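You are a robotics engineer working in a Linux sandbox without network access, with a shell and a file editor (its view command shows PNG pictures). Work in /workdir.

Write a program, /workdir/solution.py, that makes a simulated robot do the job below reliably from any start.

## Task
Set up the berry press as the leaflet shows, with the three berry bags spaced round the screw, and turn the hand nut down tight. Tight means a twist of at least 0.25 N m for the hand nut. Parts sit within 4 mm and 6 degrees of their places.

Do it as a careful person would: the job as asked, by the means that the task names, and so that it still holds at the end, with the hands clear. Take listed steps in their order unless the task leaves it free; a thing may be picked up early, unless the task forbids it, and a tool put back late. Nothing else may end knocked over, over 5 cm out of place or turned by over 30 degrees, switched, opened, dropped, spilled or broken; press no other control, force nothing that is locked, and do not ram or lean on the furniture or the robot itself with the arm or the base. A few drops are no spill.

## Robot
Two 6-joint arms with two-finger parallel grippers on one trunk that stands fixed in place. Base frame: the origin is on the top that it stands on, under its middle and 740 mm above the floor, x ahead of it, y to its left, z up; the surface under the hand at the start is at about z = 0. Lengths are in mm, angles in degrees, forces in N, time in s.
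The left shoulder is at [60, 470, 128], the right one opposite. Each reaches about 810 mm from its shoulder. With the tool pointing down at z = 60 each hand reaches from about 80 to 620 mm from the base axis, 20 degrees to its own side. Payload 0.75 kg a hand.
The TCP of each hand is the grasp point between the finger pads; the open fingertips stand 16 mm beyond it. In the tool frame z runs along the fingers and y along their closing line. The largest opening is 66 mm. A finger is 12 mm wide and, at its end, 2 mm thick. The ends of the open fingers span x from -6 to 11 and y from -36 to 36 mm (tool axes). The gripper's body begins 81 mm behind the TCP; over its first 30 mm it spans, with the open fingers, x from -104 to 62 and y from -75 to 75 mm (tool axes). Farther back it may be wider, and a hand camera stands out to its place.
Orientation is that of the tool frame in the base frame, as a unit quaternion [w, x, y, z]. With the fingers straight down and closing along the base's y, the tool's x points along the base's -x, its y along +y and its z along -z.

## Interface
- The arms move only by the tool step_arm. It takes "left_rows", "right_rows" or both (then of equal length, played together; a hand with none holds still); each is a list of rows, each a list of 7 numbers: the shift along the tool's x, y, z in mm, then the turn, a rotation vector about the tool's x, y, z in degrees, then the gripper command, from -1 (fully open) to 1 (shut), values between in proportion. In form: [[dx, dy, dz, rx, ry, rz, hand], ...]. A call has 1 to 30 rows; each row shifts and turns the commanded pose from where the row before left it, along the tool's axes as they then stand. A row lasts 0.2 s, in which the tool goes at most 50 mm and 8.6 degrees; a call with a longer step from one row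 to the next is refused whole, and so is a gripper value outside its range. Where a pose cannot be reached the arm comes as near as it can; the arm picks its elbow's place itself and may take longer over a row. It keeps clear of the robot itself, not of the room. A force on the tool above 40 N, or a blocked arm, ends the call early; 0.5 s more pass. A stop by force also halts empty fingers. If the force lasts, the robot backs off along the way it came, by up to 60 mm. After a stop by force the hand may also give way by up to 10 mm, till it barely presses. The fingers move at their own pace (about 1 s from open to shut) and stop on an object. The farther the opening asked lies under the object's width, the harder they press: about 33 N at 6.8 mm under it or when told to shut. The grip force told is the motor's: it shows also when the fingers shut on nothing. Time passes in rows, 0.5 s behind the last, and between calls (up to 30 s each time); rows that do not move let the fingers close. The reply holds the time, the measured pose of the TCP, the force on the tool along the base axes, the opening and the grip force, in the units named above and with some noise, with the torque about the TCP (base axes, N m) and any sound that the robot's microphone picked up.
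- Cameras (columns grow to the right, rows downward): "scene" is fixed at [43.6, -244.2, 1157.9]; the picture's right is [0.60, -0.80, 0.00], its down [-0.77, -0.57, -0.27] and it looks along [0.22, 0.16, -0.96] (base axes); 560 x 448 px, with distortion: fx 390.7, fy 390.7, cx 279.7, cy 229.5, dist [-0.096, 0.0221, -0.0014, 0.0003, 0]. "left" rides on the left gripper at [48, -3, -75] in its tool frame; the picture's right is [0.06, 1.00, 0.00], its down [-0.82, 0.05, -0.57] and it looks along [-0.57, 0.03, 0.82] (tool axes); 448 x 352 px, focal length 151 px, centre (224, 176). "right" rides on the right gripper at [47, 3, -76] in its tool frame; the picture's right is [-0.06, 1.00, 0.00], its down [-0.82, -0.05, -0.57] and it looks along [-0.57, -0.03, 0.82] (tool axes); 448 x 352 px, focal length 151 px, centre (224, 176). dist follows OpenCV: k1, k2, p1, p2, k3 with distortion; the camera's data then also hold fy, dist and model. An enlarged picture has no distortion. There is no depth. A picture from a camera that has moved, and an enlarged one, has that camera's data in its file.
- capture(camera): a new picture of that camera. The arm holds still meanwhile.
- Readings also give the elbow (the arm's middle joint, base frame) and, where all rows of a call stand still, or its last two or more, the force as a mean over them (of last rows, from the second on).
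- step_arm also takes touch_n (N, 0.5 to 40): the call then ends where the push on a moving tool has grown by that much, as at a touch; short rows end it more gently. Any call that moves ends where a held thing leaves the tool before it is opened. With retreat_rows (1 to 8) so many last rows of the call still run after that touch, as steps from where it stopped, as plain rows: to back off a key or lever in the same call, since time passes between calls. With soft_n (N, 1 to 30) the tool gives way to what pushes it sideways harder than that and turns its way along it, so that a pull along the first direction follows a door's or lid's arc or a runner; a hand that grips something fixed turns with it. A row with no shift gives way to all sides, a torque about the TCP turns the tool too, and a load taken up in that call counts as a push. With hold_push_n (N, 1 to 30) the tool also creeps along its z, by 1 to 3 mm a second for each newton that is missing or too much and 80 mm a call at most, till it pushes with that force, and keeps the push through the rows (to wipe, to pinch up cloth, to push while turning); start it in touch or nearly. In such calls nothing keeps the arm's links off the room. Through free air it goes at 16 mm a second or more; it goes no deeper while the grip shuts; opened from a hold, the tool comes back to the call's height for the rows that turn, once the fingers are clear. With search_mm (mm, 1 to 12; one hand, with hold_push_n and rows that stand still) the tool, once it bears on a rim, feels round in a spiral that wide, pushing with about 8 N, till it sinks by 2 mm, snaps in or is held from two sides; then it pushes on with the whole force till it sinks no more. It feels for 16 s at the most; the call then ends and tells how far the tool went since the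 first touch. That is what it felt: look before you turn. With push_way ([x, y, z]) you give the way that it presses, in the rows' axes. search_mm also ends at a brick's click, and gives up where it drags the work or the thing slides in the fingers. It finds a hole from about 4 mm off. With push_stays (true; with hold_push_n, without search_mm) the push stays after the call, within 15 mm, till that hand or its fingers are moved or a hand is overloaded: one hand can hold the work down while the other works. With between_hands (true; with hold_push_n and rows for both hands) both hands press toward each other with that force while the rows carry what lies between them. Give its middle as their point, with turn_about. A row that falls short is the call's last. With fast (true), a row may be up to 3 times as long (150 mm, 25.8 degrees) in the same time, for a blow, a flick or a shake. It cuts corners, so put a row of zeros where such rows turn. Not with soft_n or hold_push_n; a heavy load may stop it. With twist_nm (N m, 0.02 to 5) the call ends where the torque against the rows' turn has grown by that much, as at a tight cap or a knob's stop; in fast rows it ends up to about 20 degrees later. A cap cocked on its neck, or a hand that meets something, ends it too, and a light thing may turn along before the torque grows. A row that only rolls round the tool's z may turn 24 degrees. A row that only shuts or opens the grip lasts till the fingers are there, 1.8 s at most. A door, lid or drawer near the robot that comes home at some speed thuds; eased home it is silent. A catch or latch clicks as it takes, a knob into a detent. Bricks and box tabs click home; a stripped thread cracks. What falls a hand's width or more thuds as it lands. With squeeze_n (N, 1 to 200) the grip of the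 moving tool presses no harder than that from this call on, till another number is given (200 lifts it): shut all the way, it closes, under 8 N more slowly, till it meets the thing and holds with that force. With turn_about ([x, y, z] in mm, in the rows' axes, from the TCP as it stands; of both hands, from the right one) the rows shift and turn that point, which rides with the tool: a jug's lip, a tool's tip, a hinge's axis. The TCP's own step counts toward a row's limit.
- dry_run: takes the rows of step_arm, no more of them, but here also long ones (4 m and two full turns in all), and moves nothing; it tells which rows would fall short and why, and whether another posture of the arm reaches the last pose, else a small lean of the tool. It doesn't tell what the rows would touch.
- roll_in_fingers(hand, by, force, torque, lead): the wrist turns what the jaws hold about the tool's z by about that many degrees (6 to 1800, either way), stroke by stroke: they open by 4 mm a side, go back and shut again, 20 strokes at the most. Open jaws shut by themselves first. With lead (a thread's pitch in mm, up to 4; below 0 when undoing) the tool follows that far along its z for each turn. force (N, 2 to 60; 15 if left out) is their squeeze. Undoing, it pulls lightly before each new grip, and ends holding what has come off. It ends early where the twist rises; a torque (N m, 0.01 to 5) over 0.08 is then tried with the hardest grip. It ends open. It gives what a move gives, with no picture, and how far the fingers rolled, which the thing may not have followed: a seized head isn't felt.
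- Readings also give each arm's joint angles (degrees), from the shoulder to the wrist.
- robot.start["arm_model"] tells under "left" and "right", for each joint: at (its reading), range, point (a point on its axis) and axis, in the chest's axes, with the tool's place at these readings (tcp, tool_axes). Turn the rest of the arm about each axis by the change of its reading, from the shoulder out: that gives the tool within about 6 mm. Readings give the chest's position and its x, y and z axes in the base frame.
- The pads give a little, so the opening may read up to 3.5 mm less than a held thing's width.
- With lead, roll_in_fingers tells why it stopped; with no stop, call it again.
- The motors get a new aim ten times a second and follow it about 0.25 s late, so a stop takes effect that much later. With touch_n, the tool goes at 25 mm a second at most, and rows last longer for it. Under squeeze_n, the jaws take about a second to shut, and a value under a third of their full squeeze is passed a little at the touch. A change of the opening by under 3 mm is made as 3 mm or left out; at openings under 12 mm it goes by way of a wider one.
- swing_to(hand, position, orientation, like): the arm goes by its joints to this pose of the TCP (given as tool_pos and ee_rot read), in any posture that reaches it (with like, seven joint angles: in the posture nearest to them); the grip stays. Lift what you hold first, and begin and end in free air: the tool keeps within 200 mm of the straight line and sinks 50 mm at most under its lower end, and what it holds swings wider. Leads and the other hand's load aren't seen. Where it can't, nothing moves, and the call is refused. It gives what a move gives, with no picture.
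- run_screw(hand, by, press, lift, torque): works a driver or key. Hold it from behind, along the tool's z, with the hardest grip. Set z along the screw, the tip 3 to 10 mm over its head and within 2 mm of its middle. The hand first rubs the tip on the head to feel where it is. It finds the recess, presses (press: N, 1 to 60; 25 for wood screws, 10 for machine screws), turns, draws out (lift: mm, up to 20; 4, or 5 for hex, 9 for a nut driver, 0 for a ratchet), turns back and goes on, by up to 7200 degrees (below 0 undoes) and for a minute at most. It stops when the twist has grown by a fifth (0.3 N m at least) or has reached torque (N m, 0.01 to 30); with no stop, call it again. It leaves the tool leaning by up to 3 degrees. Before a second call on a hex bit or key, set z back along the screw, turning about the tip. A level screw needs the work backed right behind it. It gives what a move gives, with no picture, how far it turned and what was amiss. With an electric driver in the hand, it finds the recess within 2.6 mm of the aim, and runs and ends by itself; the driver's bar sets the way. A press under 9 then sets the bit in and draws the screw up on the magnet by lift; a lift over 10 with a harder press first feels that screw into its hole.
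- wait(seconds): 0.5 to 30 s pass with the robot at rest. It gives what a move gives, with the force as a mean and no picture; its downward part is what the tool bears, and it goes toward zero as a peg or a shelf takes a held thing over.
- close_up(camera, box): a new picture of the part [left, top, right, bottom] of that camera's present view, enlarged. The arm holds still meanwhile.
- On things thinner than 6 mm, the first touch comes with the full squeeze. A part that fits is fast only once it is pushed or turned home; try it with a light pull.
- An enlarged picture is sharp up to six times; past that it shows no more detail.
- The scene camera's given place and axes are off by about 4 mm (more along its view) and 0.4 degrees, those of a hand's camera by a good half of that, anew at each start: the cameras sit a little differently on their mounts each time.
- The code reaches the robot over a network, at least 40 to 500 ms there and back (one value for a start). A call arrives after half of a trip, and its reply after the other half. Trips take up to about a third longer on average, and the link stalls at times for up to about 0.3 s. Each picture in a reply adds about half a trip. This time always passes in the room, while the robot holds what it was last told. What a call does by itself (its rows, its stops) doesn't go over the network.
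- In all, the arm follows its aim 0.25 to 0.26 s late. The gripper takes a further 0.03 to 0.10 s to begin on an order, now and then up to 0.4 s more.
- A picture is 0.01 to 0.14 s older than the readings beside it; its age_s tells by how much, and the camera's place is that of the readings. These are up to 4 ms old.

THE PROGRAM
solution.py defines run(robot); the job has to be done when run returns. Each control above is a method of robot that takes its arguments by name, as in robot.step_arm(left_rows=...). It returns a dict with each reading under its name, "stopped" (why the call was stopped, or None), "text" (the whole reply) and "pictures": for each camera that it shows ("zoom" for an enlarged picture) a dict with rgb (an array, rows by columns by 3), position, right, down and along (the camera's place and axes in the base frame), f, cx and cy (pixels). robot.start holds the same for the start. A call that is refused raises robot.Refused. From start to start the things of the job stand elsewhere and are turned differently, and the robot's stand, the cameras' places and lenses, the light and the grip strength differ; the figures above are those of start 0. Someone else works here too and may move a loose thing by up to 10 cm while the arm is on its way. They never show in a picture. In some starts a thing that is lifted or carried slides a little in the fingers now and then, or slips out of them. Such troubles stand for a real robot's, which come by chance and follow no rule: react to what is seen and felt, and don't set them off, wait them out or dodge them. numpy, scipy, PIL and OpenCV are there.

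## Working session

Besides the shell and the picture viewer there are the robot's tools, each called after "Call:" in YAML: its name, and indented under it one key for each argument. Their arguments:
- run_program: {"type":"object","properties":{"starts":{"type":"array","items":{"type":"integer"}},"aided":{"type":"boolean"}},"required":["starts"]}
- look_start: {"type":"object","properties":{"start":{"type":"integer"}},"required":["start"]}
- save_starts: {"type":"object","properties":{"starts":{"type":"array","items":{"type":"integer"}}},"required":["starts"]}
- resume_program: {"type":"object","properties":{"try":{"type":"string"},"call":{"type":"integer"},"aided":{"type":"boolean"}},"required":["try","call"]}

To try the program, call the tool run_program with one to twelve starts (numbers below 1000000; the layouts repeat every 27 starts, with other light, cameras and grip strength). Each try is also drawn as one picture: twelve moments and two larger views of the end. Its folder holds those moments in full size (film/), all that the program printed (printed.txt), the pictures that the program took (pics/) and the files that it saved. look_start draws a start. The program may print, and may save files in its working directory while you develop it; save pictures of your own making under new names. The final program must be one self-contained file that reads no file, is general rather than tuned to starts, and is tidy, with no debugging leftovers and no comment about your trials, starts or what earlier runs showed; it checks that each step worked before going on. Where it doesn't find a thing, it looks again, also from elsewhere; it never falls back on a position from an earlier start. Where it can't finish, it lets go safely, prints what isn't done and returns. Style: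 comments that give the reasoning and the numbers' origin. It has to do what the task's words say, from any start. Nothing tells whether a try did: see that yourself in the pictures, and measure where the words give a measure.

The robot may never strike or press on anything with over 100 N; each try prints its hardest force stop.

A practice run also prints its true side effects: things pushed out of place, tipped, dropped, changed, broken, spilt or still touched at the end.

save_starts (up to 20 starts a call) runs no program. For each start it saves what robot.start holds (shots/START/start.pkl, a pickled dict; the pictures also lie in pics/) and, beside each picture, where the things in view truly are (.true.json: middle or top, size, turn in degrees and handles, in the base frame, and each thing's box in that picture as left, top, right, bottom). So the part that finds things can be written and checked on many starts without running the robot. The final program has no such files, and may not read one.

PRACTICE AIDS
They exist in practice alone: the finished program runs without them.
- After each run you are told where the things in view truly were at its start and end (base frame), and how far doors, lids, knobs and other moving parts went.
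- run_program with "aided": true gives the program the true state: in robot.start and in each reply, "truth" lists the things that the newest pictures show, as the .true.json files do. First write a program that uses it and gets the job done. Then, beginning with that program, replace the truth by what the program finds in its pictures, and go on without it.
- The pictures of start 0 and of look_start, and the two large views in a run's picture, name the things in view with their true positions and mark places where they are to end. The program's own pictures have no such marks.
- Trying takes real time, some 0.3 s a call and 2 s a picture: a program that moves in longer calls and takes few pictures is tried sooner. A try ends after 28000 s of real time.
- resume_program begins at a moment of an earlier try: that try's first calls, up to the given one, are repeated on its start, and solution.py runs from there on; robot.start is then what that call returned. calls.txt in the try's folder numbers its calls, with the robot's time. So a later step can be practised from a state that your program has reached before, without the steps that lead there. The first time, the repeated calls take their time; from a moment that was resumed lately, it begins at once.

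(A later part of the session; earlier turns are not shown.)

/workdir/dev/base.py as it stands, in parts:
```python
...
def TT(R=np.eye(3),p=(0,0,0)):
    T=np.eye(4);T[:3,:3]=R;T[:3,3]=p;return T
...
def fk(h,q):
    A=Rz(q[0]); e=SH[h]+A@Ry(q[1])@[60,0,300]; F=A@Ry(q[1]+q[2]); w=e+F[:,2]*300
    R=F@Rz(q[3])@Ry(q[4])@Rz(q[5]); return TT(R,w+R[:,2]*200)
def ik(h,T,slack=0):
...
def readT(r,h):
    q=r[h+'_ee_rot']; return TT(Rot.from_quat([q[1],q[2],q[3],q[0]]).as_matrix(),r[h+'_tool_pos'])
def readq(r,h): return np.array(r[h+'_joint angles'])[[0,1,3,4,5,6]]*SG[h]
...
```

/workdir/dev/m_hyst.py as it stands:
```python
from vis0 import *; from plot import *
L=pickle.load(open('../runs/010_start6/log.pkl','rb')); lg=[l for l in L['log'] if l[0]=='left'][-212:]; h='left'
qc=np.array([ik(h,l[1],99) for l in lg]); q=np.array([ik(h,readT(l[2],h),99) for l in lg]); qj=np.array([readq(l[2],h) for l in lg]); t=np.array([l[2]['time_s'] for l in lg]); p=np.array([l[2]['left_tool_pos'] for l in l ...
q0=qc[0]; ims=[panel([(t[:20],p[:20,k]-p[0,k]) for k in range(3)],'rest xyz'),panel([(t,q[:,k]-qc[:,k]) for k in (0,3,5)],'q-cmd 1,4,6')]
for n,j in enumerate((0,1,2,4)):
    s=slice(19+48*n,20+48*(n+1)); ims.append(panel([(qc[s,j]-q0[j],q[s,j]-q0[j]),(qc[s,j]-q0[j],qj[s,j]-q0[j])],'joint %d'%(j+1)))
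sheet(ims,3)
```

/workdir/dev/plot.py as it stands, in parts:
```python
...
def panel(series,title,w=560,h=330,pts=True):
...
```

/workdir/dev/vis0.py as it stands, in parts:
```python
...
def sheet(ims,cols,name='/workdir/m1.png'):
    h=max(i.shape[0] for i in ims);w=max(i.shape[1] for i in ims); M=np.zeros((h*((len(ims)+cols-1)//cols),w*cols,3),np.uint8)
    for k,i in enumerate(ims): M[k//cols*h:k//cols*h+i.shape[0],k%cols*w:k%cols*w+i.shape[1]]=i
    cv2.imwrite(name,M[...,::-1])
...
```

View /workdir/m1.png

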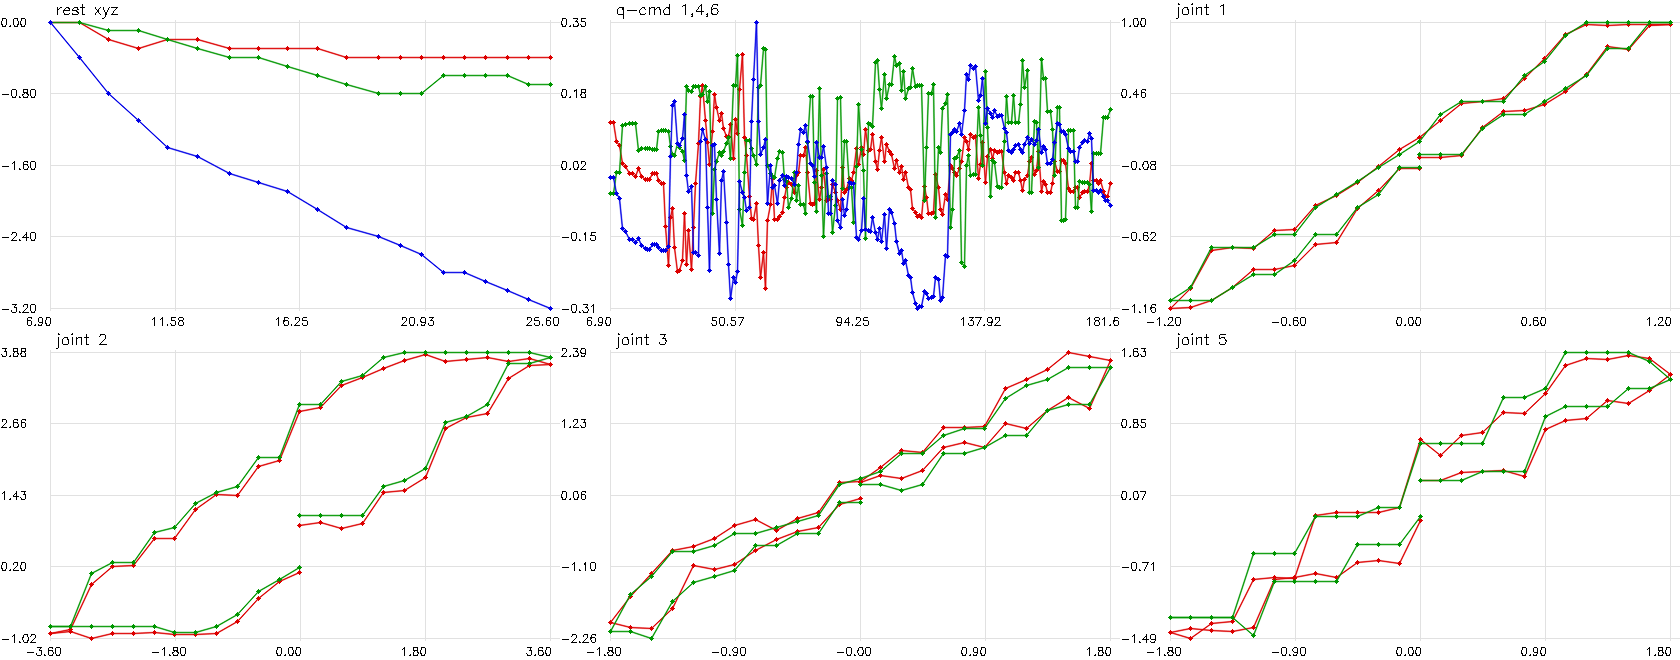

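```bash
cd /workdir/dev; cat >> m_hyst.py <<'E'
np.set_printoptions(precision=2,suppress=True,linewidth=190)
for n in (3,1):
  for i in range(19+48*n,19+48*n+38):
    C=lg[i][1]; T=readT(lg[i][2],h)
    print(i,'%.2f'%(qc[i]-q0).sum(),'qj',qj[i]-q0,'cmdp',C[:3,3],'p',T[:3,3],'rot',Rot.from_matrix(T[:3,:3]@C[:3,:3].T).as_rotvec()/D,'F',lg[i][2]['left_wrist_force'])
E
python3 m_hyst.py
```

```text
163 -0.00 qj [-0.    1.18 -0.06  0.04  0.23  0.12] cmdp [340.  60. 260.] p [341.2  58.8 250.3] rot [ 1.1   0.75 -0.09] F [0.5, 0.9, -0.9]
164 0.15 qj [-0.    1.18 -0.06  0.04  0.23  0.12] cmdp [339.71  60.43 259.91] p [341.2  58.8 250.3] rot [ 0.97  0.67 -0.09] F [-1.0, 1.2, 0.1]
165 0.30 qj [-0.    1.28 -0.06  0.04  0.23  0.12] cmdp [339.42  60.86 259.82] p [341.2  58.7 250.2] rot [ 0.95  0.53 -0.08] F [5.0, -7.2, 4.8]
166 0.45 qj [-0.    1.18 -0.06  0.04  0.33  0.12] cmdp [339.13  61.28 259.73] p [341.1  59.1 250.1] rot [ 0.93  0.4  -0.08] F [-1.8, 1.9, -2.0]
167 0.60 qj [-0.    1.28 -0.06  0.14  0.33  0.12] cmdp [338.85  61.71 259.65] p [340.9  59.3 249.6] rot [ 0.86  0.43 -0.03] F [5.6, -7.1, 6.0]
168 0.75 qj [-0.    1.28  0.04  0.14  0.33  0.12] cmdp [338.56  62.14 259.56] p [340.8  59.4 249.4] rot [ 0.73  0.34 -0.04] F [4.6, -6.8, 5.0]
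169 0.90 qj [-0.    1.18  0.04  0.14  0.93  0.12] cmdp [338.27  62.57 259.48] p [339.9  61.  248.8] rot [ 1.11  0.53 -0.03] F [-1.5, 3.0, -2.2]
170 1.05 qj [-0.    1.18  0.04  0.14  1.03  0.12] cmdp [337.98  63.   259.4 ] p [339.7  61.2 248.7] rot [ 1.04  0.55 -0.04] F [-1.7, 3.1, -3.1]
171 1.20 qj [-0.    1.18  0.04  0.14  1.03  0.12] cmdp [337.69  63.43 259.32] p [339.7  61.2 248.8] rot [ 0.91  0.46 -0.04] F [2.2, -4.0, 3.1]
172 1.35 qj [-0.    1.28  0.04  0.14  1.03  0.12] cmdp [337.4   63.86 259.24] p [339.6  61.3 248.6] rot [ 0.94  0.44 -0.04] F [4.2, -7.1, 4.3]
173 1.50 qj [-0.    1.18  0.14  0.24  1.23  0.12] cmdp [337.11  64.28 259.16] p [339.4  61.9 248.5] rot [ 0.92  0.3  -0.03] F [0.4, -0.7, 0.1]
174 1.65 qj [-0.    1.28  0.14  0.24  1.23  0.12] cmdp [336.82  64.71 259.09] p [339.4  61.9 248.4] rot [ 0.84  0.32 -0.04] F [2.0, -4.3, 2.6]
175 1.80 qj [-0.    1.18  0.14  0.24  1.33  0.12] cmdp [336.53  65.14 259.01] p [339.1  62.7 248.6] rot [ 0.87  0.29 -0.04] F [1.7, -2.6, 2.3]
176 1.65 qj [-0.    1.18  0.14 -0.06  1.53  0.12] cmdp [336.82  64.71 259.09] p [338.   63.1 248.3] rot [ 1.04  0.74 -0.05] F [-5.2, 5.9, -5.9]
177 1.50 qj [-0.    1.18  0.14 -0.06  1.63  0.12] cmdp [337.11  64.28 259.16] p [338.1  63.1 248.4] rot [ 1.16  0.82 -0.05] F [-4.7, 5.4, -5.0]
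178 1.35 qj [-0.    1.18  0.14  0.04  1.63  0.12] cmdp [337.4   63.86 259.24] p [338.3  63.2 248.5] rot [ 1.34  0.75 -0.04] F [2.4, -2.6, 2.1]
179 1.20 qj [-0.    1.18  0.14  0.04  1.63  0.12] cmdp [337.69  63.43 259.32] p [338.4  63.2 248.5] rot [ 1.47  0.84 -0.03] F [-6.0, 6.2, -5.3]
180 1.05 qj [-0.    1.18  0.14  0.04  1.63  0.12] cmdp [337.98  63.   259.4 ] p [338.4  63.2 248.6] rot [ 1.49  0.97 -0.04] F [-4.7, 5.5, -3.9]
181 0.90 qj [-0.    1.28  0.04  0.24  1.23  0.12] cmdp [338.27  62.57 259.48] p [339.5  61.7 248.8] rot [ 1.42  0.64 -0.02] F [2.2, -2.9, 1.8]
182 0.75 qj [-0.    1.28  0.04  0.24  1.13  0.12] cmdp [338.56  62.14 259.56] p [339.7  61.5 248.8] rot [ 1.39  0.67 -0.02] F [1.8, -1.4, 2.2]
183 0.60 qj [-0.    1.18  0.04  0.24  1.13  0.12] cmdp [338.85  61.71 259.65] p [339.7  61.4 248.8] rot [ 1.51  0.75 -0.02] F [-5.9, 7.7, -5.5]
184 0.45 qj [-0.    1.28  0.04  0.04  0.63  0.12] cmdp [339.13  61.28 259.73] p [340.2  59.9 249. ] rot [ 1.33  0.73 -0.03] F [1.5, -3.0, 2.3]
185 0.30 qj [-0.    1.18  0.04  0.04  0.63  0.12] cmdp [339.42  60.86 259.82] p [340.2  59.9 248.9] rot [ 1.46  0.81 -0.02] F [-3.5, 3.5, -3.2]
186 0.15 qj [-0.    1.18  0.04  0.04  0.63  0.12] cmdp [339.71  60.43 259.91] p [340.3  59.8 249. ] rot [ 1.43  0.84 -0.03] F [-2.2, 3.9, -2.1]
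187 -0.00 qj [-0.    1.18 -0.06  0.04  0.63  0.12] cmdp [340.  60. 260.] p [340.4  59.8 250.1] rot [ 1.45  0.97 -0.03] F [-8.0, 10.6, -8.2]
188 -0.15 qj [-0.    1.28 -0.16  0.14 -0.07  0.12] cmdp [340.29  59.57 260.09] p [342.1  57.9 250.3] rot [ 1.07  0.52 -0.07] F [5.5, -7.3, 5.9]
189 -0.30 qj [-0.    1.28 -0.06  0.24 -0.07  0.12] cmdp [340.58  59.15 260.18] p [342.1  57.9 250.1] rot [ 1.2   0.61 -0.07] F [0.1, -1.4, 3.1]
190 -0.45 qj [-0.    1.28 -0.06  0.04 -0.17  0.12] cmdp [340.86  58.72 260.28] p [341.6  57.4 250.1] rot [ 1.16  0.89 -0.09] F [-0.8, -0.5, 0.0]
191 -0.60 qj [-0.    1.28 -0.06  0.04 -0.17  0.12] cmdp [341.15  58.29 260.37] p [341.6  57.4 250.1] rot [ 1.29  0.98 -0.08] F [-0.6, 0.4, -0.1]
192 -0.75 qj [-0.    1.28 -0.06  0.04 -0.17  0.12] cmdp [341.44  57.86 260.47] p [341.6  57.3 249.9] rot [ 1.41  1.06 -0.08] F [-4.9, 7.5, -4.1]
193 -0.90 qj [-0.    1.28 -0.16  0.14 -0.57  0.02] cmdp [341.73  57.44 260.57] p [342.4  56.5 250.2] rot [ 1.19  0.67 -0.07] F [2.4, -1.5, 3.2]
194 -1.05 qj [-0.1   1.28 -0.06  0.14 -0.57  0.02] cmdp [342.01  57.01 260.67] p [342.4  56.4 250.2] rot [ 1.32  0.76 -0.06] F [1.6, -2.1, 1.6]
195 -1.20 qj [-0.1   1.28 -0.06  0.14 -0.57  0.02] cmdp [342.3   56.59 260.77] p [342.4  56.4 250.1] rot [ 1.44  0.84 -0.06] F [-3.1, 5.0, -3.6]
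196 -1.35 qj [-0.1   1.28  0.14  0.04 -1.27  0.02] cmdp [342.59  56.16 260.87] p [343.1  54.4 249.4] rot [ 1.16  0.86 -0.08] F [5.6, -8.4, 6.6]
197 -1.50 qj [-0.1   1.28  0.14  0.04 -1.27  0.02] cmdp [342.88  55.73 260.97] p [343.1  54.4 249.3] rot [ 1.28  0.95 -0.08] F [-0.4, 0.5, -1.3]
198 -1.65 qj [-0.1   1.28  0.14  0.04 -1.27  0.02] cmdp [343.16  55.31 261.08] p [343.1  54.4 249.4] rot [ 1.35  0.92 -0.12] F [-5.7, 8.4, -6.4]
199 -1.80 qj [-0.1   1.28  0.14  0.04 -1.27  0.02] cmdp [343.45  54.88 261.18] p [343.2  54.4 249.6] rot [ 1.48  1.   -0.11] F [-5.1, 8.5, -5.4]
200 -1.65 qj [-0.1   1.28  0.04  0.04 -1.27  0.02] cmdp [343.16  55.31 261.08] p [343.3  54.3 249.7] rot [ 1.35  0.92 -0.12] F [2.4, -2.5, 4.2]
67 -0.00 qj [-0.1   1.08  0.44 -0.06 -0.17  0.02] cmdp [340.  60. 260.] p [340.   58.3 248.4] rot [ 1.1   0.75 -0.09] F [2.0, -4.4, 3.5]
68 0.30 qj [-0.1   1.08  0.54  0.04 -0.07  0.02] cmdp [340.38  59.43 257.4 ] p [339.9  58.7 248.3] rot [ 1.    0.65 -0.03] F [-3.2, 3.2, -2.0]
69 0.60 qj [-0.1   1.08  0.44  0.04 -0.17  0.02] cmdp [340.76  58.88 254.79] p [340.3  58.3 248.3] rot [ 0.55  0.31 -0.08] F [-0.6, 0.0, 1.8]
70 0.90 qj [-0.1   1.08  0.54  0.04 -0.27  0.02] cmdp [341.12  58.33 252.19] p [340.6  58.  248. ] rot [ 0.3   0.14 -0.08] F [-1.4, 6.2, -1.5]
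71 1.20 qj [-0.1   1.58  0.54  0.04 -0.07  0.02] cmdp [341.48  57.8  249.57] p [340.7  58.  244.1] rot [ 0.65  0.46 -0.03] F [-5.5, 8.0, -5.2]
72 1.50 qj [-0.1   1.68  0.54  0.04 -0.07  0.02] cmdp [341.83  57.27 246.96] p [341.   57.9 243.5] rot [ 0.41  0.29 -0.03] F [-0.5, 0.7, 2.3]
73 1.80 qj [-0.    1.88  0.54  0.04 -0.17  0.02] cmdp [342.18  56.76 244.34] p [341.4  57.1 241.5] rot [ 0.2   0.23 -0.03] F [-0.1, 0.2, 2.6]
74 2.10 qj [-0.    2.68  0.34  0.04  0.13  0.02] cmdp [342.51  56.26 241.72] p [341.7  56.7 235.5] rot [ 0.86  0.65 -0.02] F [-9.0, 12.9, -8.5]
75 2.40 qj [-0.    2.78  0.34 -0.06 -0.17  0.02] cmdp [342.84  55.77 239.09] p [342.5  55.6 233.9] rot [ 0.56  0.38 -0.02] F [-5.7, 8.4, -5.1]
76 2.70 qj [-0.    2.98  0.34 -0.06 -0.07  0.02] cmdp [343.16  55.3  236.47] p [342.7  55.5 232.6] rot [ 0.36  0.32 -0.02] F [-0.8, 1.6, 1.0]
77 3.00 qj [-0.    3.68  0.24 -0.06  0.23  0.12] cmdp [343.47  54.83 233.84] p [343.   55.4 227.1] rot [ 0.83  0.58 -0.07] F [-8.8, 12.8, -8.2]
78 3.30 qj [-0.    3.68  0.14 -0.06  0.03  0.02] cmdp [343.78  54.38 231.2 ] p [343.9  54.4 227.3] rot [ 0.43  0.36 -0.07] F [2.6, -4.1, 6.1]
79 3.60 qj [-0.    3.78  0.34 -0.06 -0.17  0.02] cmdp [344.08  53.93 228.57] p [344.1  54.1 225.7] rot [ 0.18  0.19 -0.07] F [2.9, -2.9, 4.5]
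80 3.30 qj [-0.    3.88  0.44 -0.06 -0.17  0.12] cmdp [343.78  54.38 231.2 ] p [344.   54.4 224.6] rot [ 0.63  0.52 -0.07] F [-7.7, 11.8, -6.4]
81 3.00 qj [-0.    3.88  0.34  0.04 -0.07  0.02] cmdp [343.47  54.83 233.84] p [344.   54.5 224.7] rot [ 0.93  0.53 -0.06] F [-6.5, 9.3, -4.8]
82 2.70 qj [-0.    3.88  0.14  0.14  0.23  0.02] cmdp [343.16  55.3  236.47] p [343.7  54.5 225.8] rot [ 1.28  0.65 -0.05] F [1.8, -1.1, 1.5]
83 2.40 qj [-0.    3.88  0.14  0.14  0.23  0.02] cmdp [342.84  55.77 239.09] p [343.6  54.6 225.8] rot [ 1.53  0.82 -0.05] F [-3.5, 6.0, -5.6]
84 2.10 qj [-0.    3.88  0.14 -0.06  0.13  0.02] cmdp [342.51  56.26 241.72] p [343.2  54.  226.1] rot [ 1.57  1.08 -0.07] F [-0.1, -0.5, -2.1]
85 1.80 qj [-0.    3.88 -0.16 -0.06  0.53  0.02] cmdp [342.18  56.76 244.34] p [343.4  54.5 227.9] rot [ 1.87  1.35 -0.07] F [-5.4, 7.7, -8.3]
86 1.50 qj [-0.    3.88 -0.26  0.14  0.33  0.02] cmdp [341.83  57.27 246.96] p [344.   54.3 227.8] rot [ 2.08  1.16 -0.05] F [5.9, -10.0, 3.9]
87 1.20 qj [-0.    3.78 -0.16  0.04  0.23  0.02] cmdp [341.48  57.8  249.57] p [343.6  54.1 227.9] rot [ 2.12  1.43 -0.07] F [3.5, -6.8, 0.8]
88 0.90 qj [-0.    3.48 -0.06 -0.06  0.13  0.02] cmdp [341.12  58.33 252.19] p [343.3  54.3 230.6] rot [ 2.12  1.59 -0.08] F [10.1, -14.3, 8.0]
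89 0.60 qj [-0.    3.38  0.04 -0.06  0.33  0.02] cmdp [340.76  58.88 254.79] p [342.5  55.3 230.5] rot [ 2.62  1.76 -0.07] F [-0.9, 1.0, -5.5]
90 0.30 qj [-0.    2.98 -0.06 -0.06  0.23  0.02] cmdp [340.38  59.43 257.4 ] p [342.3  55.3 234.5] rot [2.36 1.66 0.02] F [6.1, -9.5, 4.4]
91 -0.00 qj [-0.    2.98 -0.06 -0.06  0.23  0.02] cmdp [340.  60. 260.] p [342.1  55.6 235. ] rot [2.61 1.83 0.02] F [0.8, -0.5, -5.0]
92 -0.30 qj [-0.    2.08  0.04 -0.06  0.13  0.02] cmdp [339.61  60.58 262.6 ] p [341.5  56.5 242.4] rot [ 2.    1.51 -0.04] F [8.3, -13.3, 7.4]
93 -0.60 qj [-0.    2.08  0.04 -0.06  0.13  0.02] cmdp [339.21  61.17 265.19] p [341.5  56.6 242.5] rot [ 2.2   1.57 -0.04] F [2.2, -3.5, -2.0]
94 -0.90 qj [-0.    1.58  0.04  0.14  0.13  0.02] cmdp [338.81  61.77 267.78] p [341.4  58.  246.2] rot [2.24 1.33 0.09] F [8.6, -12.9, 6.3]
95 -1.20 qj [-0.    1.48  0.04  0.04  0.13  0.02] cmdp [338.4   62.38 270.37] p [341.2  58.  246.9] rot [2.49 1.49 0.09] F [2.5, -6.0, 0.1]
96 -1.50 qj [-0.    1.28  0.04  0.04  0.23  0.02] cmdp [337.98  63.01 272.95] p [340.8  58.8 248.5] rot [2.53 1.76 0.07] F [0.8, -1.8, -4.6]
97 -1.80 qj [-0.    0.88  0.04  0.04  0.23  0.02] cmdp [337.55  63.64 275.53] p [340.3  59.3 252.9] rot [2.34 1.51 0.07] F [5.4, -8.7, 1.6]
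98 -2.10 qj [-0.    0.78 -0.26  0.04  0.53  0.02] cmdp [337.12  64.29 278.1 ] p [340.1  59.7 254.8] rot [2.58 1.67 0.07] F [-1.8, 2.1, -6.9]
99 -2.40 qj [-0.    0.28 -0.36  0.04  0.33  0.02] cmdp [336.67  64.95 280.67] p [339.8  59.9 259.8] rot [2.17 1.51 0.01] F [8.1, -12.4, 6.5]
100 -2.70 qj [-0.    0.28 -0.36  0.04  0.33  0.02] cmdp [336.22  65.62 283.24] p [339.7  60.  260. ] rot [2.42 1.67 0.01] F [1.9, -2.6, -3.6]
101 -3.00 qj [-0.    0.08 -0.36 -0.06  0.33  0.02] cmdp [335.77  66.3  285.8 ] p [339.4  60.2 261.4] rot [ 2.37  1.73 -0.01] F [1.1, -2.0, -3.7]
102 -3.30 qj [ 0.1  -0.82 -0.26  0.04  0.13  0.02] cmdp [335.3   66.99 288.36] p [339.3  62.  268.3] rot [1.95 1.33 0.21] F [5.8, -9.6, 4.2]
103 -3.60 qj [ 0.1  -0.82 -0.26  0.14  0.43  0.02] cmdp [334.83  67.69 290.91] p [338.8  63.1 268.8] rot [2.45 1.51 0.22] F [-0.6, 1.4, -5.5]
104 -3.30 qj [ 0.1  -0.82 -0.36  0.14  0.33  0.02] cmdp [335.3   66.99 288.36] p [338.9  62.9 269.2] rot [2.1  1.39 0.21] F [8.3, -12.0, 6.8]
```

```bash
cd /workdir/dev; cat > m_hyst2.py <<'E'
from vis0 import *; from plot import *
np.set_printoptions(precision=2,suppress=True,linewidth=190)
L=pickle.load(open('../runs/010_start6/log.pkl','rb')); lg=[l for l in L['log'] if l[0]=='left'][-212:]; h='left'
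def jac(h,q):
    T=fk(h,q); J=[]
    for e in np.eye(6):
        U=fk(h,q+1e-4*e); J.append(np.r_[(U[:3,3]-T[:3,3])/1e-4/D/1000,Rot.from_matrix(U[:3,:3]@T[:3,:3].T).as_rotvec()/1e-4/D])
    return np.array(J)
qc=np.array([ik(h,l[1],99) for l in lg]); qj=np.array([readq(l[2],h) for l in lg])
tau=np.array([jac(h,q)@np.r_[l[2]['left_wrist_force'],l[2]['left_wrist_torque']] for q,l in zip(qj,lg)])
qr=np.array([ik(h,TT(l[1][:3,:3],np.round(l[1][:3,3])),99) for l in lg])
n=np.arange(len(lg))
sheet([panel([(n,tau[:,j]/tau[:,j].std()*(qj-qc)[:,j].std()),(n,(qj-qc)[:,j]),(n,(qr-qc)[:,j])],'joint %d tau sd %.2f'%(j+1,tau[:,j].std()),w=1700,h=220) for j in (0,1,2,4)],1)
for j in range(6):
    A=np.c_[(qj-qc)[:,j],(qr-qc)[:,j],n*0+1]; x=np.linalg.lstsq(A,tau[:,j],rcond=None)[0]; print(j,x,tau[:,j].std(),(A@x-tau[:,j]).std())
E
python3 m_hyst2.py
```

```text
0 [0.73 0.03 0.  ] 0.2982628278313424 0.2918016566377096
1 [ 0.29  0.45 -0.26] 1.3125385531484757 1.3003690302528974
2 [ 2.5  -0.78  0.01] 2.235680164632729 2.141254085181427
3 [ 0.04 -0.57 -0.02] 0.11851728648447933 0.11842595186375267
4 [1.63 0.46 0.08] 1.4764132897984856 1.4156295504396097
5 [-0.01 -0.    0.  ] 0.023133129726904865 0.023071737252141372
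```

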